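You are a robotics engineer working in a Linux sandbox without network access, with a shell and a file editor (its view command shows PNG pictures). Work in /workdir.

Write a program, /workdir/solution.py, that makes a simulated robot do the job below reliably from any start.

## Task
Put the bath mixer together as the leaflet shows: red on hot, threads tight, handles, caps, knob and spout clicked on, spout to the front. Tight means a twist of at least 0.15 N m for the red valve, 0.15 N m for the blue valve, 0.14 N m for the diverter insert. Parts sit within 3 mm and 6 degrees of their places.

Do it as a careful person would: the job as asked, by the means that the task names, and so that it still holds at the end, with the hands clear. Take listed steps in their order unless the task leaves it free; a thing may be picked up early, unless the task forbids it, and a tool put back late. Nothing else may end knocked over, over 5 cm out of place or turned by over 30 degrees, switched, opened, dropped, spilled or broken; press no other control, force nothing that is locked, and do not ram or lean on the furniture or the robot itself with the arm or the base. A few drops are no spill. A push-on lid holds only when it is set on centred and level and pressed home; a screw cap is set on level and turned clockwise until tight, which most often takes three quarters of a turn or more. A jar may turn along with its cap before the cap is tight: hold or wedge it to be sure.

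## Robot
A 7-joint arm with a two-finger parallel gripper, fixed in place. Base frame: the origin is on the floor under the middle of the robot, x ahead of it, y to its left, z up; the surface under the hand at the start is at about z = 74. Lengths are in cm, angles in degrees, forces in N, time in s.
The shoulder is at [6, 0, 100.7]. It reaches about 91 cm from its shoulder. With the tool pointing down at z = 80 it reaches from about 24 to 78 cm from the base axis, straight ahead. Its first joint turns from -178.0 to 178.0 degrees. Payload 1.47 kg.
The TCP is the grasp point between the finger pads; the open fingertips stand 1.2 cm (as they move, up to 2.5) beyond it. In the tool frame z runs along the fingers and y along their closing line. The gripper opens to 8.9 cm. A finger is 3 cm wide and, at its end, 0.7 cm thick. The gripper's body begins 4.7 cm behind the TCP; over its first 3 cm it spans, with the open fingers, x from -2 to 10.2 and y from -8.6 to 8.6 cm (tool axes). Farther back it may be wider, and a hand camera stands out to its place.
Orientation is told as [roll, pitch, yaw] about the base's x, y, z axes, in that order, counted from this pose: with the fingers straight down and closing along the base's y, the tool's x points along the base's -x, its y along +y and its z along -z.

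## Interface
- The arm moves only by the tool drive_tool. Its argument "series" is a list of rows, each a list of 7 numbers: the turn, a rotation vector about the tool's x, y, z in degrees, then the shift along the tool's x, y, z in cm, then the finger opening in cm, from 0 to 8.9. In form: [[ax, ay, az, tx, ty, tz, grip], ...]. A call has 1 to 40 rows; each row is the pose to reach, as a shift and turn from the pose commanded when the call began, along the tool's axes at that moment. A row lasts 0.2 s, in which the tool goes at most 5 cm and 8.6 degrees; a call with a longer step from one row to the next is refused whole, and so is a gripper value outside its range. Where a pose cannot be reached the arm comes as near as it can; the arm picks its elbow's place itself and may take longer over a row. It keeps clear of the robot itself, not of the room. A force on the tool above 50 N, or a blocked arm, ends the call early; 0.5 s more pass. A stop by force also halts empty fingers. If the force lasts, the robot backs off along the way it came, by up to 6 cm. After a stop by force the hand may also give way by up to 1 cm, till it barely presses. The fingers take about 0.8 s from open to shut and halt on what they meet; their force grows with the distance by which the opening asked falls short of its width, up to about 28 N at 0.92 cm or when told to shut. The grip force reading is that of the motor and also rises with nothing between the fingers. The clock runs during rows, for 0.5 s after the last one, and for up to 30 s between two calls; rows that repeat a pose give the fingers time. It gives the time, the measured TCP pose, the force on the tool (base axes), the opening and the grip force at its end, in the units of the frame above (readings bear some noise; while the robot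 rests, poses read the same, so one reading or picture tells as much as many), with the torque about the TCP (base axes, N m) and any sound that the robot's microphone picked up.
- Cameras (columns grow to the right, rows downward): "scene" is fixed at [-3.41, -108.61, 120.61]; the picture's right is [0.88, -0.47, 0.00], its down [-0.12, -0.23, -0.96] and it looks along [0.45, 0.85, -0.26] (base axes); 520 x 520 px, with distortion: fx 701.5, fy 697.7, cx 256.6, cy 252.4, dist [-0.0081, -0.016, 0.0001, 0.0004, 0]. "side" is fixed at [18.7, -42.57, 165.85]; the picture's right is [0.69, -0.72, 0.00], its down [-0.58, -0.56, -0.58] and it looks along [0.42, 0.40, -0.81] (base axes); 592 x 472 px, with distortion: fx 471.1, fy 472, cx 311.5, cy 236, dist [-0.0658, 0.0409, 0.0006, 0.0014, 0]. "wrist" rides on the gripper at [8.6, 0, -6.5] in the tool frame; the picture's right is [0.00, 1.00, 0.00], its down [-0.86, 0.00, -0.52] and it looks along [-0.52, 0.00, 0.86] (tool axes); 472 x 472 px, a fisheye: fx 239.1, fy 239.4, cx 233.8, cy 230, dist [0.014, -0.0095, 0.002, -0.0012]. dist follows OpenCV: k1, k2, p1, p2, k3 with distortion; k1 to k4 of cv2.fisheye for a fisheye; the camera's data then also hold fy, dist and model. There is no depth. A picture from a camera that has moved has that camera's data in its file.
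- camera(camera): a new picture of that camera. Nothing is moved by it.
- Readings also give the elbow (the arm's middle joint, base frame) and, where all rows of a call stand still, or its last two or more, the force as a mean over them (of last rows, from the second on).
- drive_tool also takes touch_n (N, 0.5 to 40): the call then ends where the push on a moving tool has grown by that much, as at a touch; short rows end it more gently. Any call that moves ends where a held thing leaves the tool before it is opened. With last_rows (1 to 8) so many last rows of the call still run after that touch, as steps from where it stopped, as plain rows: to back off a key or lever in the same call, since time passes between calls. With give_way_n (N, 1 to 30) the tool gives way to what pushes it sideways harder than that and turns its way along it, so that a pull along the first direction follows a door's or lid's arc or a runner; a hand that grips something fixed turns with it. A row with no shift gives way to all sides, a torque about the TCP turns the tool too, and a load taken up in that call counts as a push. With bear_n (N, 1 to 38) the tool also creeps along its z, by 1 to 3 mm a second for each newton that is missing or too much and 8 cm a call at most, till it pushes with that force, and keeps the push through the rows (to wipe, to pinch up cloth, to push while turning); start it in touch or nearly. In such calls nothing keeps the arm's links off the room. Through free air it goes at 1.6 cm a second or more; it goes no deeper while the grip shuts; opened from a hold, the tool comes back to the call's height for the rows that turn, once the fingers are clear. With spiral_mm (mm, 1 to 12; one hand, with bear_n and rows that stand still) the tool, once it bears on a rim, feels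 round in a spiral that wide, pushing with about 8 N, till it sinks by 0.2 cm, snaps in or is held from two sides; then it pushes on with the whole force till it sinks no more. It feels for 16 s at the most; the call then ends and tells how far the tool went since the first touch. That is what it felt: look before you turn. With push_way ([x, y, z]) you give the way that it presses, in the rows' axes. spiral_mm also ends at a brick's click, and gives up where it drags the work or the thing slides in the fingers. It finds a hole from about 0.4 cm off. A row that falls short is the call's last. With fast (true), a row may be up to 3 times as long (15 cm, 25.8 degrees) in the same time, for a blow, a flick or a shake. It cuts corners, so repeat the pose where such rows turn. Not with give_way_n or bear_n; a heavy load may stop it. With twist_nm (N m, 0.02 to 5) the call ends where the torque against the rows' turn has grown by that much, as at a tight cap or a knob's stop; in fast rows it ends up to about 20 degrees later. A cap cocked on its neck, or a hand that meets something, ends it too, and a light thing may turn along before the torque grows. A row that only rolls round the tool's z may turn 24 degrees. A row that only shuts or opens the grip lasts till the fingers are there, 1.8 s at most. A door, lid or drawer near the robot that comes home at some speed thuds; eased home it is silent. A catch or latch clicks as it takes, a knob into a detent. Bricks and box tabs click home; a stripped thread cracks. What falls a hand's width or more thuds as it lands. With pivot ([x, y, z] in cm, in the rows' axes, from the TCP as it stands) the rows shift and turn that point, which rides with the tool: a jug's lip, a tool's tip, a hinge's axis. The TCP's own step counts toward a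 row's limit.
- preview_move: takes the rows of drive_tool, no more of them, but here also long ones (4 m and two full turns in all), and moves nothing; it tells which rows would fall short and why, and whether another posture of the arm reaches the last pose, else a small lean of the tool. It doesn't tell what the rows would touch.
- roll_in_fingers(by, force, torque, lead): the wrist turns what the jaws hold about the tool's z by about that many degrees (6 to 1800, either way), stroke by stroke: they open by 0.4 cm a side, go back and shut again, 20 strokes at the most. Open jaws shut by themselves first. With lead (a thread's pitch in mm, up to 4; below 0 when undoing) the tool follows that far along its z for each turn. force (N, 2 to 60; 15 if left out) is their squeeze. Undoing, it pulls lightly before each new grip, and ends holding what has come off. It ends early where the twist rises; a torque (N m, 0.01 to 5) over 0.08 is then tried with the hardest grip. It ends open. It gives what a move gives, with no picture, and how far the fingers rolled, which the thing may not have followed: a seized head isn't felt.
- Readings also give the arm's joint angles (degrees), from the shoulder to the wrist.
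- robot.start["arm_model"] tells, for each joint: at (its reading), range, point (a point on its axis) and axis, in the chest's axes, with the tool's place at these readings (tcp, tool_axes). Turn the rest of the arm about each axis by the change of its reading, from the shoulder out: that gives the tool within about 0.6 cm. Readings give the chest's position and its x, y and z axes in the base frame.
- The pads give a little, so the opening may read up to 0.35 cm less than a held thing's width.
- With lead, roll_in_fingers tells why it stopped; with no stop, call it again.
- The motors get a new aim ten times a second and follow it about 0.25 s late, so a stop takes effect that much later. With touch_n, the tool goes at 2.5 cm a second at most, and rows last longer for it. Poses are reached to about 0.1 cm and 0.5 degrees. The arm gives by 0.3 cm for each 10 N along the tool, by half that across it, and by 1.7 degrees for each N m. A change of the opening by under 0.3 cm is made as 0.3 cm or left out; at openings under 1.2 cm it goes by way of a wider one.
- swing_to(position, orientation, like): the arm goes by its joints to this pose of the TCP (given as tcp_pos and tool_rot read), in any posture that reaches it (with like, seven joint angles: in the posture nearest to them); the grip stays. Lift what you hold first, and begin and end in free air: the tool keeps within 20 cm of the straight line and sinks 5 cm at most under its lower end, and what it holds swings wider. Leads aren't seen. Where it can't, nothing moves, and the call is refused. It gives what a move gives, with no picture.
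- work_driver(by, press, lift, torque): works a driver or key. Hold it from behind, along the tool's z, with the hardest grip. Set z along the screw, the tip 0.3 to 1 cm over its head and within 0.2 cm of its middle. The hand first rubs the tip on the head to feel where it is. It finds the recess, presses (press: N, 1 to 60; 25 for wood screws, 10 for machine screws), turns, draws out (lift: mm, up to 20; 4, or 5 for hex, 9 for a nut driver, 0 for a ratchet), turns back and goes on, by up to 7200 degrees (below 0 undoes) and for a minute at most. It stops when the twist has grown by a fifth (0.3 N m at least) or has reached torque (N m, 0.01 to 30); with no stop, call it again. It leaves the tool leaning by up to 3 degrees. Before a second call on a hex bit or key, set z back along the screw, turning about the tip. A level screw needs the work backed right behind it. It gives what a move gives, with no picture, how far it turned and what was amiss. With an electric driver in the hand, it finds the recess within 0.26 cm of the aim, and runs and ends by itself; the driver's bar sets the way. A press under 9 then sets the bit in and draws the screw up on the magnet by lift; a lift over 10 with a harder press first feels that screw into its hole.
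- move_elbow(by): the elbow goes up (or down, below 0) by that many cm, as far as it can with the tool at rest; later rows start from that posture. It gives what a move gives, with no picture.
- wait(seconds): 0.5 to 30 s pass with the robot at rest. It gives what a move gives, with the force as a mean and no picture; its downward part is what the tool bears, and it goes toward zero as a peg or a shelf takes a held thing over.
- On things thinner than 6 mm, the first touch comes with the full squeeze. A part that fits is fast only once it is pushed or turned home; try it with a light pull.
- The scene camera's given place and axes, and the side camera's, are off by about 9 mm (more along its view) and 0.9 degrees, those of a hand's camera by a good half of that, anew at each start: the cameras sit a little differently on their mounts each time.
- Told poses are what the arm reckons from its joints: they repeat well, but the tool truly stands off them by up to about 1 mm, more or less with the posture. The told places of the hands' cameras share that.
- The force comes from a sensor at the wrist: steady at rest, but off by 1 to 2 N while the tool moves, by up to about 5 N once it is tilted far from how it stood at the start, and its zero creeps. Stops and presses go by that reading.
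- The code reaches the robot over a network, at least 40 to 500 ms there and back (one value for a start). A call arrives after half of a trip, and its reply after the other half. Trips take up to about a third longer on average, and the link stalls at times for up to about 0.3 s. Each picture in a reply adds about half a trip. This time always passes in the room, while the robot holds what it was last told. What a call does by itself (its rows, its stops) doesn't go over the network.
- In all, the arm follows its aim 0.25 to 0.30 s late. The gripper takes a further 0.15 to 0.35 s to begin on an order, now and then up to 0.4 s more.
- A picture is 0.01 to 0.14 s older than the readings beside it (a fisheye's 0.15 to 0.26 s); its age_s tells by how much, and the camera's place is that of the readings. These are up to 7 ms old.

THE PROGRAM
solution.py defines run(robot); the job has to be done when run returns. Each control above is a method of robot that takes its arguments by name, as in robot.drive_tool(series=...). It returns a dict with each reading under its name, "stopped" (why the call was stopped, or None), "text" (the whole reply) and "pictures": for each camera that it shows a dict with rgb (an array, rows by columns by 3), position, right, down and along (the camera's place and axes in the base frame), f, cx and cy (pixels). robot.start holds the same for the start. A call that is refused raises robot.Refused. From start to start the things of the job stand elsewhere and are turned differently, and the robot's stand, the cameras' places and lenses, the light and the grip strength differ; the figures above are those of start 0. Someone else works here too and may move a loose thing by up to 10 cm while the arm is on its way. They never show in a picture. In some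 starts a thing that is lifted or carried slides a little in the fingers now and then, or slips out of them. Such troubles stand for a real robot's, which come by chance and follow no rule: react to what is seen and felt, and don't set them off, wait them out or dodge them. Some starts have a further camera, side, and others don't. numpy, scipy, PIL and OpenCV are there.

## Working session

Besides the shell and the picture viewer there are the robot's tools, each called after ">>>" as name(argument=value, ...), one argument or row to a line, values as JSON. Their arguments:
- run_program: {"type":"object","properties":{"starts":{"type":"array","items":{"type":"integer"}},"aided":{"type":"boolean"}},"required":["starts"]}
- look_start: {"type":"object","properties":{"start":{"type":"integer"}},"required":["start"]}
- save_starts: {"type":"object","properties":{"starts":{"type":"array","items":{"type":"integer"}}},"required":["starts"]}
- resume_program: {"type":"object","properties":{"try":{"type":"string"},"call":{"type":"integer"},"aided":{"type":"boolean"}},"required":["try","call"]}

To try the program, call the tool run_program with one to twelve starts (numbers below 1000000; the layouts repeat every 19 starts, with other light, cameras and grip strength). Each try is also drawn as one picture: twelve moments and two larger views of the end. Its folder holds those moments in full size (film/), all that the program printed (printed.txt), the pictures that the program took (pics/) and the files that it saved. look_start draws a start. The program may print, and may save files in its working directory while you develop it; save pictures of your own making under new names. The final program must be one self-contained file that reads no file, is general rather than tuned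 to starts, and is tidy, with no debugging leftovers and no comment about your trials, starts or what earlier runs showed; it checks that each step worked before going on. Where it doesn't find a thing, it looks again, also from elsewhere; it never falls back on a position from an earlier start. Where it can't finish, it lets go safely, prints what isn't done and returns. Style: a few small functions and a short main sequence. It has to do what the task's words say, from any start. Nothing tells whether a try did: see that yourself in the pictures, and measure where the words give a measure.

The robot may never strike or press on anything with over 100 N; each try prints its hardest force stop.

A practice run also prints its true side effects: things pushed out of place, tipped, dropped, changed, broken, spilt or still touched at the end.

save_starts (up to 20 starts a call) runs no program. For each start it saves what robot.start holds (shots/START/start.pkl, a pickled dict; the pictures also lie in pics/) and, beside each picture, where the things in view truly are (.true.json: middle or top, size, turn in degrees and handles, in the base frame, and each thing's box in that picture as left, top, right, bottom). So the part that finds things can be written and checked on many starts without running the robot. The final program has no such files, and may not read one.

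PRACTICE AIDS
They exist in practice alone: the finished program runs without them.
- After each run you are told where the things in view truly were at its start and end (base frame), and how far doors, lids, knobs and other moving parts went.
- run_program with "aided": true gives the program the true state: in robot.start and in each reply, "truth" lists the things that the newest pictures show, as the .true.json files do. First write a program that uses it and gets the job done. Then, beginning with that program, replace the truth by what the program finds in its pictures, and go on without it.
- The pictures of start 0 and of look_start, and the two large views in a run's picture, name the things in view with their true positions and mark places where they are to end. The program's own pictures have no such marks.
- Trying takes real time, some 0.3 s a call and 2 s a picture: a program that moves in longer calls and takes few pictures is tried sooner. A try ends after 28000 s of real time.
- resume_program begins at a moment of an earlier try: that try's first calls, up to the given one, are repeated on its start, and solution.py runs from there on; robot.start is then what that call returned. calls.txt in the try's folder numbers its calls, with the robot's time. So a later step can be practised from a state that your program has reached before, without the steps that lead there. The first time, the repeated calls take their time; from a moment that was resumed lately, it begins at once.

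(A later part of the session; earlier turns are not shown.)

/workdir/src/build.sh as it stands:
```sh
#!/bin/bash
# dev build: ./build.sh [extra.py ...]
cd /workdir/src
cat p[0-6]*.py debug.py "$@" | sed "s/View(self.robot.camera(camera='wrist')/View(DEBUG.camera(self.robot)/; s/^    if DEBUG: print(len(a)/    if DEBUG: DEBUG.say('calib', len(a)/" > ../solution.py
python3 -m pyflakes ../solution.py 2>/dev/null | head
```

```bash
cd /workdir; ls; cat build.sh; wc -l src/*; cat src/p0_base.py src/p1_shapes.py
```

```text
dev
lg.sh
pics
runs
shots
show.py
solution.py
src
start0
    5 src/build.sh
   47 src/debug.py
   60 src/p0_base.py
  205 src/p1_shapes.py
  199 src/p2_see.py
   93 src/p3_find.py
  121 src/p4_arm.py
  134 src/p5_plan.py
  218 src/p6_job.py
 1082 total
"""Puts the bath mixer together, guided by the wrist camera and the force sensor. Units: cm, degrees, N."""
import itertools
from dataclasses import dataclass

import cv2
import numpy as np
from scipy.optimize import least_squares
from scipy.spatial import cKDTree
from scipy.spatial.transform import Rotation

TABLE = 74.0
X, Y, Z = np.eye(3)


# ---------------------------------------------------------------- geometry

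def unit(vectors):
    return vectors / (np.linalg.norm(vectors, axis=-1, keepdims=True) + 1e-12)


def turn(vector):
    return Rotation.from_rotvec(vector, degrees=True).as_matrix()


def turn_vector(rotation):
    return Rotation.from_matrix(rotation).as_rotvec(degrees=True)


def heading(angle):
    return np.array([np.cos(np.radians(angle)), np.sin(np.radians(angle)), 0.0])


def bearing(vector):
    return float(np.degrees(np.arctan2(vector[1], vector[0])))


def wrap(angle, period=360):
    return (angle + period / 2) % period - period / 2


def frame(position=(0, 0, 0), rotation=np.eye(3)):
    pose = np.eye(4)
    pose[:3, :3], pose[:3, 3] = rotation, position
    return pose


def spun(angle, axis=Z):
    return frame(rotation=turn(angle * axis))


def shifted(pose, shift):
    return frame(shift) @ pose


def placed(pose, points):
    return points @ pose[:3, :3].T + pose[:3, 3]


def apart(pose, other):
    return float(np.linalg.norm(pose[:3, 3] - other[:3, 3]))


# ---------------------------------------------------------------- shapes

RED, BLUE, BRASS, WOOD, PAPER, CHROME, DARK = range(7)
SCATTER = np.outer(np.arange(1, 40001), [0.7548776662, 0.5698402910]) % 1


def draw_lots(weights, count):
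    """Indices spread evenly in proportion to the weights, and how far into its share each one fell."""
    ends = np.cumsum(weights)
    marks = (np.arange(count) + 0.5) / count * ends[-1]
    index = np.searchsorted(ends, marks)
    return index, (ends[index] - marks) / weights[index]


class Shape:
    """A surface of four-sided facets, made of skins: (rings of points, a colour for each band between two rings)."""

    def __init__(self, *skins):
        facets, colours, edges, sides = [], [], [], []
        for rings, bands in skins:
            beside = np.roll(rings, -1, 1)
            index = sum(map(len, facets)) + np.arange(len(bands) * rings.shape[1]).reshape(len(bands), -1)
            facets.append(np.stack([rings[:-1], beside[:-1], beside[1:], rings[1:]], 2).reshape(-1, 4, 3))
            colours.append(np.repeat(bands, rings.shape[1]))
            edges += [np.stack([rings[:-1], rings[1:]], 2), np.stack([rings[1:-1], beside[1:-1]], 2)]
            sides += [np.stack([index, np.roll(index, 1, 1)], 2), np.stack([index[:-1], index[1:]], 2)]
        self.facets, self.colours = np.concatenate(facets), np.concatenate(colours)
        self.edges = np.concatenate([e.reshape(-1, 2, 3) for e in edges])
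        self.sides = np.concatenate([s.reshape(-1, 2) for s in sides])
        spans = np.cross(self.facets[:, 2] - self.facets[:, 0], self.facets[:, 3] - self.facets[:, 1]) / 2
        self.areas, self.normals = np.linalg.norm(spans, axis=1), unit(spans)
        left, right = self.sides.T
        bend = (self.normals[left] * self.normals[right]).sum(1)
        self.sharp = (bend < 0.8) | (self.colours[left] != self.colours[right])
        spots = self.spots(draw_lots(self.areas, min(int(self.areas.sum() * 8), 8000))[0])
        self.cloud = np.vstack([spots, self.edges[:, 0]])
        self.middle = (self.cloud.min(0) + self.cloud.max(0)) / 2

    def spots(self, index):
        a, b = SCATTER[:len(index)].T
        return np.einsum('kn,nkd->nd', [(1 - a) * (1 - b), a * (1 - b), a * b, (1 - a) * b], self.facets[index])

    def hides(self, points, eye, front):
        """Which points lie behind the facets that front the eye."""
        corners, normals, rays = self.facets[front] - eye, self.normals[front], points - eye
        walls = np.cross(corners, np.roll(corners, -1, 1)).transpose(1, 2, 0)
        return ((rays @ walls <= 1e-9).all(0) & (rays @ normals.T < (corners[:, 0] * normals).sum(1) - 0.08)).any(1)


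def lathe(profile, pose=np.eye(4), sides=20):
    """A skin turned from (radius, height, colour of the band that follows), listed from the bottom up."""
    circle = np.array([heading(a) for a in np.arange(sides) * 360 / sides])
    return placed(pose, np.array([r * circle + z * Z for r, z, _ in profile])), [c for _, _, c in profile[:-1]]


def rod(radius, low, high, colour, pose=np.eye(4), sides=20):
    return lathe([(0, low, colour), (radius, low, colour), (radius, high, colour), (0, high, colour)], pose, sides)


def block(low, high, colour, pose=np.eye(4)):
    rings, bands = rod(2 ** 0.5, -1, 1, colour, spun(45), 4)
    return placed(pose, low + (rings + 1) / 2 * np.subtract(high, low)), bands


def valve(colour):
    return Shape(lathe([(0, 0, colour), (.8, 0, colour), (.8, .35, BRASS), (.83, 1.75, BRASS)]),
                 rod(1.385, 1.75, 3.1, BRASS, spun(30), 6),
                 lathe([(.85, 3.1, colour), (.85, 4, BRASS), (.4, 4.3, BRASS), (.4, 5.8, BRASS), (0, 5.8, BRASS)]))


def handle(colour):
    ball = [(.7 * np.sin(a), 2.3 - .7 * np.cos(a), colour) for a in np.linspace(0, np.pi, 8)]
    arms = [frame(1.75 * Z) @ spun(a) @ spun(90, Y) for a in (45, 135, 225, 315)]
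    hub = [(.45, .5, DARK), (.45, 0, colour), (1.35, 0, colour), (1.35, .7, CHROME), (1.35, 2.6, CHROME),
           (.74, 2.6, DARK), (.74, 2, DARK)]
    return Shape(lathe(hub), *[lathe(ball, arm, 12) for arm in arms],
                 *[lathe([(.35, 1.35, CHROME), (.35, 1.7, CHROME)], arm, 12) for arm in arms])


def cap(colour):
    return Shape(lathe([(0, 0, CHROME), (.65, 0, CHROME), (.65, .6, CHROME), (1.15, .6, CHROME), (1.15, 1, colour),
                        (1.15, 1.35, colour), (.9, 1.55, colour), (0, 1.6, colour)]))


def insert():
    return Shape(lathe([(0, 0, BRASS), (.65, 0, BRASS), (.65, 1.3, BRASS), (1.25, 1.3, BRASS), (1.25, 2.7, BRASS),
                        (.3, 2.7, CHROME), (.3, 4.1, CHROME), (0, 4.1, CHROME)]))


def shroud():
    return Shape(lathe([(.9, 1, DARK), (1.7, 0, CHROME), (2.05, 0, CHROME), (2.05, 1.2, CHROME), (1.87, 1.6, CHROME),
                        (1.35, 2.2, CHROME), (.9, 2.2, DARK), (.9, 1.6, DARK)]))


def ring():
    return Shape(lathe([(1.41, .9, CHROME), (1.41, 0, CHROME), (1.95, 0, CHROME), (1.95, 1, CHROME), (1.41, 1, CHROME),
                        (1.41, .9, CHROME)]))


def knob():
    return Shape(lathe([(0, 0, DARK), (1, 0, DARK), (1, .5, CHROME), (1, 1.7, CHROME), (1.2, 1.7, CHROME),
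                        (1.2, 2.1, CHROME), (1.05, 2.35, CHROME), (0, 2.4, CHROME)]))


def spout():
    """Its foot stands on the origin and its outlet lies toward -x."""
    bends = [frame((x, 0, 7.5)) @ spun(-a, Y) @ frame(2.5 * X)
             for x, angles in ((-2.5, range(0, 91, 15)), (-6, range(90, 181, 15))) for a in angles]
    foot = [(0, 0, CHROME), (.9, 0, CHROME), (.9, 2, CHROME), (1.65, 2, CHROME), (1.65, 2.4, CHROME), (1, 3, CHROME)]
    outlet = [(1, 1.2, CHROME), (1.15, 1.2, CHROME), (1.15, 2.7, DARK), (0, 2.7, DARK)]
    skins = [lathe(foot)] + [lathe([(1, 0, CHROME)], bend) for bend in bends] + [lathe(outlet, bends[-1])]
    rings = np.concatenate([skin[0] for skin in skins])
    return Shape((rings, [CHROME] * (len(rings) - 1)))


def mixer():
    """The origin lies on the table under the middle boss; the labels face -x."""
    port = [(2.7, 2.2, CHROME), (2.7, 2.6, CHROME), (1.7, 3.4, CHROME), (2.1, 4.2, CHROME), (2.1, 8.75, CHROME),
            (1.28, 8.75, BRASS), (.9, 8.75, DARK), (.9, 8, DARK)]
    boss = [(1.9, 4, CHROME), (1.9, 7.6, CHROME), (1.3, 7.6, CHROME), (1.3, 8.75, CHROME), (1, 8.75, DARK), (1, 8, DARK)]
    post = [(1.5, 4.2, CHROME), (1.5, 8.75, CHROME), (.74, 8.75, DARK), (.74, 8, DARK)]
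    return Shape(block((-5, -12, 0), (7, 12, 2.2), WOOD), lathe(port, frame(7.5 * Y)),
                 lathe(port, frame(-7.5 * Y)), lathe(boss), lathe(post, frame(4.6 * X)),
                 lathe([(1.7, -5.6, CHROME), (1.7, 5.6, CHROME)], frame(5.7 * Z) @ spun(90, X)))


def hole(radius, x, top):
    return lathe([(radius + .05, top, WOOD), (radius, top, DARK), (0, top, DARK)], frame(x * X))


@dataclass
class Hold:
    """A place for the fingers: they close along the y axis of its pose."""
    width: float
    pose: np.ndarray
    span: np.ndarray            # half of the stretch that the pads must cover


@dataclass
class Thing:
    shape: Shape
    colour: int                 # what gives it away from afar
    repeat: int = 0             # the turn about its axis after which it looks the same; 0 if it is round
    tilts: tuple = (0,)         # how it can rest, the usual way first
    holds: tuple = ()           # for putting it on
    grabs: tuple = ()           # good enough for moving it about
    low: float = 0              # the fingers stay this far over its bottom when it goes on
    seat: np.ndarray = None     # where it ends, in the mixer's frame
    entry: float = 0            # how far over the seat it is still free
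    start: float = 0            # how far over the seat it comes to rest before it is screwed or pressed home
    joint: str = 'loose'


def band(width, low, high):
    return Hold(width, frame((low + high) / 2 * Z), (high - low) / 2 * Z)


def side_parts(name, colour, y):
    balls = [Hold(4.7, frame(1.7 * Z), 1.2 * X)]
    arm = [Hold(6, frame(1.7 * Z) @ spun(45), .3 * X)] + [Hold(1.4, spun(a) @ frame((2.3, 0, 1.75)), .2 * X) for a in (45, 225)]
    return {f'{name} valve': Thing(valve(colour), BRASS, 0, (90, 0), [band(2.6, 2.6, 2.85)],
                                   [band(.8, 4.7, 5.5), band(1.65, .4, 1.2)], 1.2, frame((0, y, 7)), 1.75, .8, 'thread'),
            f'{name} handle': Thing(handle(colour), colour, 90, (0, 62, 180), balls, arm, .3,
                                    frame((0, y, 11.2)) @ spun(45), 1.6, .12, 'click'),
            f'{name} cap': Thing(cap(colour), colour, 0, (0, 50, 90, 180), [band(2.25, .9, 1.2)], [], .6,
                                 frame((0, y, 13.35)), .45, .1, 'click'),
            f'{name} shroud': Thing(shroud(), CHROME, 0, (0, 90, 130, 180), [band(4.1, .7, 1)], [], .3, frame((0, y, 8.8)), 4)}


SPOUT_HOLDS = [Hold(2, frame((x, 0, 9.3)) @ spun(a), .5 * X) for x in (-1.5, -7) for a in (0, 180)] + [
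    Hold(2, run @ spun(a), .5 * Z) for run in (frame(6 * Z), frame((-4.2, 0, 10)) @ spun(90, Y)) for a in range(0, 360, 15)]
THINGS = {
    'mixer': Thing(mixer(), WOOD, 360, seat=np.eye(4)),
    'leaflet': Thing(Shape(block((0, -21, 0), (.2, 21, 29.7), PAPER, spun(27, Y))), PAPER, 360),
    'valve holder': Thing(Shape(block((-8.5, -2.8, 0), (8.5, 2.8, 2.4), WOOD),
                                *[hole(.9, x, 2.4) for x in (-5.8, 0, 5.8)]), WOOD, 180),
    'spout holder': Thing(Shape(block((-7.2, -3.4, 0), (7.2, 3.4, 3), WOOD), rod(1.1, 3, 5.8, WOOD, frame(-4.6 * X))),
                          WOOD, 360),
    'spout': Thing(spout(), CHROME, 360, (0,), SPOUT_HOLDS, [], 3.5, frame(7 * Z), 1.75, .1, 'click'),
    **side_parts('red', RED, 7.5), **side_parts('blue', BLUE, -7.5),
    'insert': Thing(insert(), BRASS, 0, (90, 65, 124, 0), [band(2.5, 2.2, 2.45)], [band(.6, 3.2, 3.9), band(1.3, .2, .9)],
                    .95, frame((4.6, 0, 7.55)), 1.2, .4, 'thread'),
    'ring': Thing(ring(), CHROME, 0, (0, 90), [band(3.9, .55, .75)], [], .2, frame(7.8 * Z), .95),
    'knob': Thing(knob(), CHROME, 0, (0, 83, 180), [band(2.35, 1.75, 2.05)], [], .5, frame((4.6, 0, 10.4)), 1.25, .12, 'click'),
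}
SHAPES = {name: thing.shape for name, thing in THINGS.items()}


def finger_reach(opening):
    """How far the fingertips stand beyond the TCP."""
    return np.sqrt(5.5 ** 2 - (opening - 1.8) ** 2 / 4) - 3.0


def hand_boxes(opening):
    """The gripper, its camera and the wrist as (low corner, high corner) in tool axes."""
    tip, side = finger_reach(opening), opening / 2
    finger = [((-1.5, side, tip - 1.3), (1.5, side + .7, tip)), ((-1.5, side, tip - 5), (1.5, side + 1.4, tip - 1.3)),
              ((-1.5, side - 1, tip - 6.5), (1.5, side + 2.8, tip - 4.5)),
              ((-1.5, 0, tip - 10), (1.5, side + 4.9, tip - 6.2))]
    fingers = [box for low, high in finger for box in ((low, high), ((low[0], -high[1], low[2]), (high[0], -low[1], high[2])))]
    body = [((-2.4, -5.1, -7), (2.4, 5.1, -4.7)), ((-3.8, -5.1, -14.5), (3.8, 5.1, -7)), ((-5.9, -3, -12.5), (0, 3, -8)),
            ((3.8, -2, -14), (11.2, 2, -5)), ((-4, -4, -21), (4, 4, -14.5)), ((-7, -7, -34), (7, 7, -21))]
    return np.array(fingers + body)cat: build.sh: No such file or directory
```

```bash
cd /workdir; cat src/p2_see.py src/p3_find.py
```

```text
# ---------------------------------------------------------------- pictures

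EXPECTED = np.eye(7, 6)
EXPECTED[[RED, BLUE], [BLUE, RED]] = -2


def ramp(values, low, high):
    return np.clip((values - low) / (high - low), 0, 1)


def blur(image, sigma):
    return cv2.GaussianBlur(image, (0, 0), sigma)


def colour_layers(image):
    """How well each pixel fits each colour; the table has been scaled to (1, 1, 1)."""
    hue, saturation, value = cv2.split(cv2.cvtColor(image, cv2.COLOR_RGB2HSV))
    saturation = saturation * value / (value + 0.1)
    grey, around = ramp(saturation, .4, .25), cv2.morphologyEx(blur(value, 1), cv2.MORPH_OPEN, np.ones((45, 45)))

    def near(middle, width):
        return ramp(abs(wrap(hue - middle)), width + 8, width)

    return [near(0, 12) * ramp(saturation, .25, .45), near(220, 25) * ramp(saturation, .25, .45),
            near(42, 14) * ramp(saturation, .5, .7), near(34, 12) * ramp(saturation, .25, .4),
            ramp(value, 1.4, 1.8) * grey, ramp(value / (around + 0.1), 1.2, 1.8) * grey]


def edge_layers(image):
    """The direction of the edge at each pixel, as a vector of twice its angle whose length saturates."""
    image = blur(np.log(image + 0.3), 0.6)
    du, dv = (cv2.Sobel(image, -1, *order, scale=1 / 8) for order in ((1, 0), (0, 1)))
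    energy = (du * du + dv * dv).sum(2)
    damping = np.sqrt(energy + 1e-6) * (np.sqrt(blur(energy, 2)) + 0.05) * 1.3
    return [(dv * dv - du * du).sum(2) / damping, -2 * (du * dv).sum(2) / damping]


class View:
    """A wrist picture with its camera, turned into layers of evidence for colours and edges."""

    def __init__(self, picture, tool, opening):
        self.picture, self.tool, self.opening = picture, tool, opening
        self.told = frame(picture['position'], np.array([picture[k] for k in ('right', 'down', 'along')]).T)
        self.pose = self.told
        self.scale = np.array([picture['f'], picture['fy']], np.float32)
        self.centre = np.array([picture['cx'], picture['cy']], np.float32)

    def stretch(self, angle):
        square = angle * angle
        k = [float(k) for k in self.picture['dist']]
        return 1 + square * (k[0] + square * (k[1] + square * (k[2] + square * k[3])))

    def pixels(self, points):
        local = ((points - self.pose[:3, 3]) @ self.pose[:3, :3]).astype(np.float32)
        radius = np.hypot(local[..., 0], local[..., 1]) + np.float32(1e-9)
        angle = np.arctan2(radius, local[..., 2])
        return local[..., :2] * (angle * self.stretch(angle) / radius)[..., None] * self.scale + self.centre

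    def rays(self, pixels):
        """Directions in the camera's own axes."""
        flat = (pixels - self.centre) / self.scale
        angle = bent = np.linalg.norm(flat, axis=-1, keepdims=True)
        for _ in range(5):
            angle = bent / self.stretch(angle)
        return np.concatenate([unit(flat) * np.sin(angle), np.cos(angle)], -1)

    def develop(self, mount):
        """Applies the camera's true mounting and works out the layers."""
        self.pose = self.told @ mount
        rgb = self.picture['rgb'].astype(np.float32)
        rays = self.rays(np.dstack(np.indices(rgb.shape[:2])[::-1])[2::4, 2::4] - 0.5)
        self.clear = self.hand_depth(rays)
        down = -(rays @ self.pose[2, :3])
        table = rgb[2::4, 2::4][(self.clear > 99) & (down > min(.7, down.max() - .2))]
        table = table[np.ptp(table, axis=1) < 0.25 * table.max(1)]
        image = rgb / np.median(table[table.sum(1) <= np.percentile(table.sum(1), 70)], axis=0) / 1.05
        self.sharp = cv2.merge(colour_layers(image) + edge_layers(image))
        self.soft = blur(self.sharp, 2)
        self.depth = self.clear
        return self

    def hand_depth(self, rays):
        """For every fourth pixel, how far the camera sees before its own hand or the lens's rim is in the way."""
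        inside = np.linalg.inv(self.tool) @ self.pose
        crossings = (hand_boxes(self.opening)[:9, :, None, None] - inside[:3, 3]) / (rays @ inside[:3, :3].T + 1e-9)
        enter, leave = crossings.min(1).max(-1), crossings.max(1).min(-1)
        depth = np.where((enter < leave) & (enter > 0), enter, 999).min(0) * (rays[..., 2] > 0.52)
        return cv2.erode(depth.astype(np.float32), np.ones((3, 3)))

    def cells(self, points):
        cell = np.floor((self.pixels(points) + 0.5) / 4).astype(int)
        inside = ((cell >= 0) & (cell < self.clear.shape[::-1])).all(-1)
        return cell[..., 1] * inside, cell[..., 0] * inside

    def distance(self, points):
        return np.linalg.norm(points - self.pose[:3, 3], axis=-1)

    def shade(self, cloud):
        """Notes what the given points hide."""
        depth = np.full_like(self.clear, 999)
        np.minimum.at(depth, self.cells(cloud), self.distance(cloud) + 1.5)
        self.depth = np.minimum(self.clear, cv2.morphologyEx(depth, cv2.MORPH_OPEN, np.ones((3, 3))))

    def sees(self, points):
        return self.distance(points) < self.depth[self.cells(points)]

    def sample(self, layers, points):
        return cv2.remap(layers, self.pixels(points), None, cv2.INTER_LINEAR)


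def calibrate(views):
    """How the camera sits on its mount: the correction under which rays to matched features meet."""
    sift = cv2.SIFT_create(contrastThreshold=0.01)
    features = [sift.detectAndCompute(cv2.cvtColor(v.picture['rgb'], cv2.COLOR_RGB2GRAY), None) for v in views]
    spots = [cv2.KeyPoint_convert(keys) - 0.25 for keys, _ in features]
    pairs = []
    for i, j in itertools.combinations(range(len(views)), 2):
        for best, second in cv2.BFMatcher().knnMatch(features[i][1], features[j][1], k=2):
            a, b = spots[i][best.queryIdx], spots[j][best.trainIdx]
            if best.distance < 0.7 * second.distance and np.linalg.norm(a - b) > 5:
                pairs.append((i, j, a, b))
    first, second, a, b = map(np.array, zip(*pairs))
    a, b, told = views[0].rays(a), views[0].rays(b), np.array([v.told for v in views])

    def misses(x):
        poses = told @ frame(x[:3], turn(x[3:]))
        one, two = np.einsum('nij,nj->ni', poses[first, :3, :3], a), np.einsum('nij,nj->ni', poses[second, :3, :3], b)
        base = unit(poses[second, :3, 3] - poses[first, :3, 3])
        across = np.cross(base, one), np.cross(base, two)
        return (across[0] * two).sum(1) / np.linalg.norm(np.hstack(across), axis=1) * views[0].scale[0]

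    x = np.zeros(6)
    for scale in (5, 2, 1, .3):
        x = least_squares(misses, x, loss='cauchy', f_scale=scale).x
    if DEBUG: print(len(a), (abs(misses(x)) < .5).sum(), x.round(2))
    return frame(x[:3], turn(x[3:]))


def template(view, shape, pose, count):
    """Points of the shape that the view should show, and for each the weight of every layer."""
    eye = placed(np.linalg.inv(pose), view.pose[:3, 3])
    sight = unit(eye - shape.facets.mean(1))
    facing = (sight * shape.normals).sum(1)
    mirrored = (2 * facing[:, None] * shape.normals - sight) @ pose[2, :3]
    shows = (facing > 0) & (shape.colours != DARK) & ((shape.colours != CHROME) | (mirrored > 0))
    left, right = facing[shape.sides.T] > 0
    drawn = ((left != right) | (left & shape.sharp)) * (0.25 + shows[shape.sides].any(1))
    start, along = shape.edges[:, 0], shape.edges[:, 1] - shape.edges[:, 0]
    edge, share = draw_lots(drawn * np.linalg.norm(np.cross(along, unit(start - eye)), axis=1), 2 * count)
    on_edges = start[edge] + share[:, None] * along[edge]
    step = view.pixels(placed(pose, on_edges + 0.1 * unit(along[edge]))) - view.pixels(placed(pose, on_edges))
    angle = 2 * np.arctan2(step[:, 1], step[:, 0])
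    facet, _ = draw_lots(np.maximum(facing, 0) * (shows + 1e-3) * (1 + (shape.colours <= BLUE)) * shape.areas, count)
    points, weights = np.vstack([on_edges, shape.spots(facet)]), np.zeros((3 * count, 8), np.float32)
    bare = ~shape.hides(points, eye, facing > 0)
    weights[:-count, 6:] = np.stack([np.cos(angle), np.sin(angle)], 1) / (1 + bare[:-count].sum())
    weights[-count:, :6] = EXPECTED[shape.colours[facet]] * 0.5 / (1 + bare[-count:].sum())
    seen = bare & view.sees(placed(pose, points))
    return points[seen], weights[seen], seen.sum() / (1 + bare.sum())


def scorer(views, shape, pose, count):
    """A function that rates poses near the given one, from about 0 (nothing there) to about 1 (a perfect match)."""
    middle = placed(pose, shape.middle)
    near = sorted(views, key=lambda v: v.distance(middle) + 99 * (not v.sees(middle + Z)))[:5]
    parts = [(v, min(1, 25 / v.distance(middle)) ** 2, *template(v, shape, pose, count)) for v in near]
    total = 0.2 + sum(worth * share for _, worth, _, _, share in parts)

    def rate(poses, soft=False):
        score = np.zeros(len(poses))
        for view, worth, points, weights, share in parts:
            if share:
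                spots = points @ poses[:, :3, :3].transpose(0, 2, 1) + poses[:, None, :3, 3]
                values = view.sample(view.soft if soft else view.sharp, spots)
                score += worth * values.reshape(len(poses), -1) @ weights.ravel()
        return score / total
    return rate


def nudged(pose, pivot, steps):
    """The pose shifted and turned about the pivot by each row of (x, y, z, turn vector)."""
    moves = np.tile(np.eye(4), (len(steps), 1, 1))
    moves[:, :3, :3] = turn(steps[:, 3:])
    moves[:, :3, 3] = steps[:, :3] + pivot - moves[:, :3, :3] @ pivot
    return moves @ pose


def fit(views, shape, pose, freedom, rough=False):
    """Improves a pose within about the freedom (x, y, z, turn vector). Returns its score and the pose."""
    rate, pivot = scorer(views, shape, pose, 25 if rough else 80), placed(pose, shape.middle)
    chance, free = np.random.default_rng(0), np.count_nonzero(freedom)
    best = np.zeros((1, 6))
    for spread in np.geomspace(1, 0.2 if rough else 0.06, free + (0 if rough else 4)):
        steps = np.vstack([best, np.resize(best, (25 * free, 6)) + spread * chance.normal(0, freedom, (25 * free, 6))])
        scores = rate(nudged(pose, pivot, steps), rough)
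        best = steps[np.argsort(-scores)[:4]]
    return scores.max(), nudged(pose, pivot, best)[0]


# ---------------------------------------------------------------- finding things

FLOOR = np.stack(np.meshgrid(np.arange(28, 95, .5), np.arange(-60, 60, .5), [TABLE], indexing='ij'), -1)[:, :, 0]


def hints(views, colour, height, radius, count, taken=()):
    """Places at a height over the table where the views agree on a colour (for chrome: on edges)."""
    points, total, worth = FLOOR + height * Z, 0, 0.1
    for view in views:
        layer = blur(np.hypot(view.sharp[..., 6], view.sharp[..., 7]), 1) if colour == CHROME else view.soft[..., colour]
        weight = view.sees(points) * np.minimum(1, 25 / view.distance(points)) ** 3
        total, worth = total + weight * view.sample(np.ascontiguousarray(layer), points), worth + weight
    free = np.ones(points.shape[:2], np.uint8)
    for cloud in taken:
        cell = np.round((cloud - FLOOR[0, 0])[cloud[:, 2] < TABLE + 3.5, :2] * 2).astype(int)
        free[tuple(np.clip(cell, 0, np.array(free.shape) - 1).T)] = 0
    strength = blur(total / worth * cv2.erode(free, np.ones((3, 3))), radius * 2)
    peaks = (strength == cv2.dilate(strength, np.ones((7, 7)))) & (strength > 0.01)
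    return FLOOR[peaks][np.argsort(-strength[peaks])[:count]]


def resting(shape, spot, yaw, tilt=0):
    """The pose of a shape that rests on the spot."""
    pose = spun(yaw) @ spun(tilt, Y)
    middle, lowest = placed(pose, shape.middle), placed(pose, shape.cloud)[:, 2].min()
    return shifted(pose, spot - [middle[0], middle[1], lowest])


def best_of(fits, count):
    """The best (score, pose) pairs, leaving out near copies."""
    kept = []
    for score, pose in sorted(fits, key=lambda found: -found[0]):
        if len(kept) < count and not any(apart(pose, other) < 0.8 for _, other in kept):
            kept.append((score, pose))
    return kept


def search(views, shape, starts, reach, swing):
    """The best fits on a level support within reach of the given poses."""
    grid = np.arange(-reach, reach + 0.1, max(0.4, reach / 20))
    steps, fits = np.array([(x, y, 0, 0, 0, 0) for x in grid for y in grid]), []
    for start in starts:
        poses = nudged(start, np.zeros(3), steps)
        scores = scorer(views, shape, start, 25)(poses, soft=True)
        fits.append((scores.max(), poses[scores.argmax()]))
    fits = [fit(views, shape, pose, [.5, .5, 0, 0, 0, swing], rough=True) for _, pose in best_of(fits, 10)]
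    return [fit(views, shape, pose, [.25, .25, 0, 0, 0, swing / 3]) for _, pose in best_of(fits, 5)]


def overlap(shape, pose, taken):
    """The share of the shape's outline that lies on things already found."""
    if taken is None:
        return 0
    return np.mean(taken.query(placed(pose, shape.cloud[::7]), distance_upper_bound=.4)[0] < .4)


def find(views, name, known):
    """Looks for a thing among those already known. Returns (score, pose)."""
    thing, shape = THINGS[name], SHAPES[name]
    taken = [placed(pose, SHAPES[other].cloud) for other, pose in known.items()]
    if name == 'mixer':
        starts = [resting(shape, spot, yaw) for spot in hints(views, WOOD, 2.2, 4, 3) for yaw in (-6, 0, 6)]
        found = search(views, shape, starts, 10, 3)
    elif name == 'leaflet':
        found = search(views, shape, [frame((82, 0, TABLE)) @ spun(yaw) for yaw in range(-25, 26, 5)], 20, 3)
    elif name == 'spout':
        found = search(views, shape, [known['spout holder'] @ frame((3.8, 0, 1))], .4, 3)
    else:
        size = np.ptp(shape.cloud, axis=0)
        spots = hints(views, thing.colour, size[2] * .7 if thing.tilts[0] == 0 else 1.2, min(size[:2]) / 3,
                      10 if thing.colour == CHROME else 5, taken)
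        yaws = range(0, 360 if thing.tilts[0] else max(thing.repeat, 1), 12 if thing.colour == WOOD else 30)
        starts = [resting(shape, spot, yaw, thing.tilts[0]) for spot in spots for yaw in yaws]
        found = search(views, shape, starts, 4 if thing.colour == WOOD else 1.6, 8 * (len(yaws) > 1))
    tree = cKDTree(np.vstack(taken)) if taken else None
    return max(((score - overlap(shape, pose, tree), pose) for score, pose in found), key=lambda f: f[0], default=(0, None))


def find_all(views, known):
    """Adds the poses of all things that the views show to the known ones."""
    known = dict(known)
    for name in THINGS:
        if name not in known:
            score, pose = find(views, name, known)
            if DEBUG: DEBUG.found(name, score, pose)
            if score > 0.25:
                known[name] = pose
        if name in ('mixer', 'spout'):
            for view in views:
                view.shade(np.vstack([placed(pose, SHAPES[other].cloud) for other, pose in known.items()]))
    return known
```

```bash
cd /workdir; cat src/p4_arm.py src/p5_plan.py
```

```text
# ---------------------------------------------------------------- the arm

LEVEL = np.diag([-1.0, 1.0, -1.0])


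def pointing(yaw, lean=0):
    """A tool that points down with its camera toward the yaw, the fingers leaning toward the camera's side."""
    return spun(yaw) @ spun(-lean, Y) @ spun(180, X)


def outward(position):
    return bearing(position - 6 * X)


class Setback(Exception):
    """A step did not work."""


class Arm:
    def __init__(self, robot):
        self.robot, self.model = robot, robot.start['arm_model']
        self.chest = frame(robot.start['chest position'], np.array(robot.start['chest axes']).T)
        self.asked, self.held, self.snaps = 8.9, 0, 0
        self.note(robot.start)

    def note(self, reply):
        rotation = Rotation.from_euler('xyz', reply['tool_rot'], degrees=True).as_matrix() @ LEVEL
        self.pose, self.joints = frame(reply['tcp_pos'], rotation), np.array(reply['joint angles'])
        self.opening, self.stopped = reply['opening'], reply['stopped'] or ''
        self.snaps += 'snap' in str(reply.get('heard'))
        if DEBUG: DEBUG.note(reply)
        if self.held and (self.opening < self.held - 0.45 or 'left the tool' in self.stopped):
            self.held = 0
            raise Setback('it slipped out of the fingers')
        return reply

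    def forward(self, joints):
        """The tool's pose at these joint angles, with a point and the direction of each joint's axis."""
        pose, points, axes = self.chest, [], []
        turns = turn(np.array(self.model['axis']) * (joints - self.model['at'])[:, None])
        for point, axis, rotation in zip(np.array(self.model['point']), self.model['axis'], turns):
            points.append(placed(pose, point))
            axes.append(pose[:3, :3] @ axis)
            pose = pose @ frame(point - rotation @ point, rotation)
        return pose @ frame(self.model['tcp'], np.array(self.model['tool_axes']).T), np.array(points), np.array(axes)

    def solve(self, goal, joints):
        """Joint angles near the given ones that reach the goal without swivelling the elbow, or None."""
        for _ in range(20):
            pose, points, axes = self.forward(joints)
            error = np.r_[(goal - pose)[:3, 3] / 30, np.radians(turn_vector(goal[:3, :3] @ pose[:3, :3].T))]
            if np.linalg.norm(error) < 2e-3:
                return joints if joints[3] > 35 else None
            slopes = np.vstack([np.cross(axes, pose[:3, 3] - points).T / 30, axes.T]) * [1, 1, 0, 1, 1, 1, 1]
            change = slopes.T @ np.linalg.solve(slopes @ slopes.T + 1e-3 * np.eye(6), error)
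            joints = joints + np.clip(np.degrees(change), -20, 20)
        return None

    def posture(self, goal):
        """Joint angles that reach the goal with the elbow up, the wrist unflipped and room to spare, or None."""
        swivel, (low, high) = outward(placed(goal, -25 * Z)), np.array(self.model['range']).T
        for bend in (60, -60):
            joints = self.solve(goal, np.array([swivel, 20, 0, 110, 0, bend, wrap(swivel - bearing(goal[:3, 1]) - 90)]))
            if joints is not None:
                joints[6] = wrap(joints[6])
                if ((joints > low + 8) & (joints < high - 8)).all() and abs(joints[4]) < 115 and joints[3] > 40:
                    return joints
        return None

    def swing(self, goal, joints):
        """Goes by the joints, in stages short enough to keep to the way that was checked."""
        count = int(1 + np.max(abs(joints - self.joints) / [90, 60, 90, 60, 70, 70, 200]))
        for stage, angles in enumerate(np.linspace(self.joints, joints, count + 1)[1:], 1):
            pose = goal if stage == count else self.forward(angles)[0]
            told = Rotation.from_matrix(pose[:3, :3] @ LEVEL).as_euler('xyz', degrees=True)
            try:
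                self.note(self.robot.swing_to(position=pose[:3, 3].tolist(), orientation=told.tolist(), like=angles.tolist()))
            except self.robot.Refused:
                count_rows = int(min(37, 3 + abs(angles - self.joints).sum() / 8))
                way = [self.forward(between)[0] for between in np.linspace(self.joints, angles, count_rows)[1:-1]]
                self.drive([self.step_to(between) for between in [*way, pose, pose]])
            if apart(self.pose, pose) > 1:
                raise Setback('the arm was stopped on its way')

    def step_to(self, goal):
        change = np.linalg.inv(self.pose) @ goal
        return np.r_[turn_vector(change[:3, :3]), change[:3, 3]]

    def drive(self, rows, **options):
        return self.note(self.robot.drive_tool(series=[[*map(float, row), self.asked] for row in rows], **options))

    def go(self, goal, step=3.0, **options):
        """Moves in a straight line. Tells whether the tool got there."""
        move = self.step_to(goal)
        count = int(min(39, 1 + max(np.linalg.norm(move[:3]) / 8, np.linalg.norm(move[3:]) / step)))
        self.drive(np.minimum(np.arange(1, count + 2) / count, 1)[:, None] * move, **options)
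        return apart(self.pose, goal) < 0.2

    def rise(self, height):
        self.go(shifted(self.pose, height * Z), step=1.5)

    def feel(self, goal, force=4, step=0.5):
        """Moves gently until it gets there (True) or has been stopped twice at the same place (False)."""
        for _ in range(5):
            before = self.pose
            if self.go(goal, step, touch_n=force):
                return True
            if apart(self.pose, before) < 0.12:
                break
        return False

    def jaws(self, opening):
        self.asked, self.held = float(np.clip(opening, 0, 8.9)), 0
        self.drive(np.zeros((2, 6)))

    def view(self):
        view = View(self.robot.camera(camera='wrist')['pictures']['wrist'], self.pose, self.opening)
        if DEBUG: DEBUG.view(view)
        return view


# ---------------------------------------------------------------- planning grips and ways

CORNERS = np.array(list(itertools.product((0, 1), repeat=3)))
RELEASE = 1.0
PAD = np.array([(x, 0, -depth) for x in np.arange(-1.3, 1.35, .1) for depth in np.arange(.2, 2.5, .1)])


def clearance(tool, boxes, cloud, floor=TABLE):
    """The least distance, up to 3 cm, from boxes on the tool to the cloud and (but for the fingers) to the table."""
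    local = (cloud - tool[:3, 3]) @ tool[:3, :3]
    local = local[((local > boxes.min((0, 1)) - 3) & (local < boxes.max((0, 1)) + 3)).all(1)]
    outside = np.maximum(np.maximum(boxes[:, :1] - local, local - boxes[:, 1:]), 0)
    lowest = placed(tool, boxes[4:, CORNERS, [0, 1, 2]])[..., 2].min() - floor
    return min(np.sqrt((outside ** 2).sum(-1).min(initial=9)), lowest - 0.5)


def awkwardness(arm, tool, opening, cloud):
    """How poor a pose of the hand is for want of room, there and straight above; infinite if it is impossible."""
    gap = 1
    for rise in (0, 2, 5):
        gap = min(gap, clearance(shifted(tool, rise * Z), hand_boxes(opening), cloud))
        if gap < 0.15:
            return np.inf
    joints = arm.posture(tool)
    if joints is None or arm.solve(shifted(tool, 5 * Z), joints) is None:
        return np.inf
    return 5 * (1 - gap) ** 2 + (joints[6] / 200) ** 2


def tilt_of(pose):
    return np.degrees(np.arccos(np.clip(pose[..., 2, 2], -1, 1)))


def strain(tool):
    """The cost of a tool that does not point straight down."""
    slant = 180 - tilt_of(tool)
    return slant / 30 + (slant / 40) ** 2 + 3 * abs(tool[..., 2, 1])


def pad_places(shape, hold, lean, low):
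    """How the pads can lie on a hold without meeting anything wider: costs, tool poses and the fingertips' corners."""
    axes, tip = hold.pose @ pointing(0, lean), finger_reach(hold.width)
    half, body = abs(hold.span @ pointing(0, lean)[:3, :3]), placed(np.linalg.inv(axes), shape.cloud[::3])
    wide = body[abs(abs(body[:, 1]) - hold.width / 2 - 1.2) < 1.03] + PAD[:, None]
    margin = np.minimum(-PAD[:, 2] - half[2], 1.5 - abs(PAD[:, 0]) - half[0])
    corners = placed(axes, np.array([(x, y * (hold.width / 2 + 1.2), 0) for x in (-1.5, 1.5) for y in (-1, 1)]) - PAD[:, None])
    fits = (margin > 0.05) & (corners[..., 2].min(1) > low) & ~((abs(wide[..., 0]) < 1.7) & (wide[..., 2] < .2)).any(1)
    tools = np.tile(axes, (len(PAD), 1, 1))
    tools[:, :3, 3] = placed(axes, -PAD - tip * Z)
    costs = 2 * (1 - np.minimum(margin, 1)) ** 2 + 0.1 * abs(PAD[:, 0]) + 0.1 * abs(PAD[:, 2] + 1.1)
    return costs[fits], tools[fits], corners[fits], np.round(PAD[fits, 0] / 1.2)


def grips(thing, pose, holds, low):
    """Ways to take a thing, best first: (cost, width, the thing's pose, the tool's pose in the thing's frame)."""
    floor, found = placed(pose, thing.shape.cloud)[:, 2].min(), []
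    copies = np.array([pose @ spun(angle) for angle in range(0, 360, thing.repeat or 15)])
    for hold, lean in itertools.product(holds, np.arange(-180, 180, 7.5)):
        strains = strain(copies @ hold.pose @ pointing(0, lean)) + 3 * (not any(hold is h for h in thing.holds))
        if strains.min() < 8:
            costs, tools, corners, zones = pad_places(thing.shape, hold, lean, low)
            for copy, extra in zip(copies[strains < 8], strains[strains < 8]):
                free = placed(copy, corners)[..., 2].min(1, initial=999) > floor + 0.2
                for zone in set(zones[free]):
                    best = np.argmin(np.where(free & (zones == zone), costs, np.inf))
                    found.append((costs[best] + extra, hold.width, copy, tools[best]))
    return sorted(found, key=lambda grip: grip[0])


@dataclass
class Plan:
    cost: float = np.inf
    width: float = 0            # between the fingers
    opening: float = 0          # on the way down
    grip: np.ndarray = None     # the tool's pose in the thing's frame
    pose: np.ndarray = None     # of the thing, before
    goal: np.ndarray = None     # of the thing, afterwards


def plan(arm, shape, ways, goals, cloud, goal_cloud):
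    """The best of the ways to take a thing and set it down at one of the goals, which are (cost, pose)."""
    best, rated, (extras, goals) = Plan(), {}, map(np.array, zip(*goals))
    for cost, width, pose, grip in ways:
        totals = cost + extras + strain(goals @ grip)
        if totals.min() > min(best.cost - 0.2, 25) or clearance(grip, hand_boxes(width)[4:], shape.cloud, -99) < 0.2:
            continue
        extra, opening = min((extra + awkwardness(arm, pose @ grip, width + play, cloud), width + play)
                             for play, extra in ((1.6, 0), (0.9, 0.4)))
        for index in np.argsort(totals):
            if totals[index] + extra < best.cost:
                key = tuple(np.round(goals[index] @ grip * 10).ravel())
                if key not in rated:
                    rated[key] = awkwardness(arm, goals[index] @ grip, width + RELEASE, goal_cloud)
                if totals[index] + extra + rated[key] < best.cost:
                    best = Plan(totals[index] + extra + rated[key], width, opening, grip, pose, goals[index])
    return best


def lifts(arm, pose, joints):
    """The pose and ever higher ones over it, drawn in toward the robot if need be, each with its joint angles."""
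    found, inward = [(pose, joints)], -heading(outward(pose[:3, 3]))
    for height in (2, 4, 7, 10, 13, 17, 21):
        for shift in (0, 2, 4, 7, 11):
            lifted = shifted(pose, height * Z + min(shift, height - 2) * inward)
            joints = arm.solve(lifted, found[-1][1])
            if joints is not None and abs(joints - found[-1][1]).max() < 45 and abs(joints[6]) < 172:
                found.append((lifted, joints))
                break
    return found


def travel(arm, goal, cloud, load=()):
    """Takes the hand, and the boxes of its load, to the goal by the lowest way that clears the cloud and small parts."""
    boxes, joints = np.array([*hand_boxes(arm.opening), *load]), arm.posture(goal)
    if joints is None:
        raise Setback('a place is out of reach')

    def clear(angles):
        tool = arm.forward(angles)[0]
        return placed(tool, boxes[:, CORNERS, [0, 1, 2]])[..., 2].min() > TABLE + 3.2 and clearance(tool, boxes, cloud) > 1.8

    ends = [[lift for lift in lifts(arm, *end) if clear(lift[1])] for end in ((arm.pose, arm.joints), (goal, joints))]
    ways = sorted(itertools.product(*ends), key=lambda way: way[0][0][2, 3] ** 9 + way[1][0][2, 3] ** 9)
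    for (start, first), (end, last) in ways:
        if all(map(clear, np.linspace(first, last, int(3 + abs(last - first).max() / 4)))):
            if apart(start, arm.pose) > 0.5:
                arm.go(start)
            arm.swing(end, last)
            if apart(end, goal) > 0.5:
                arm.go(goal)
            return
    raise Setback('there is no clear way')
```

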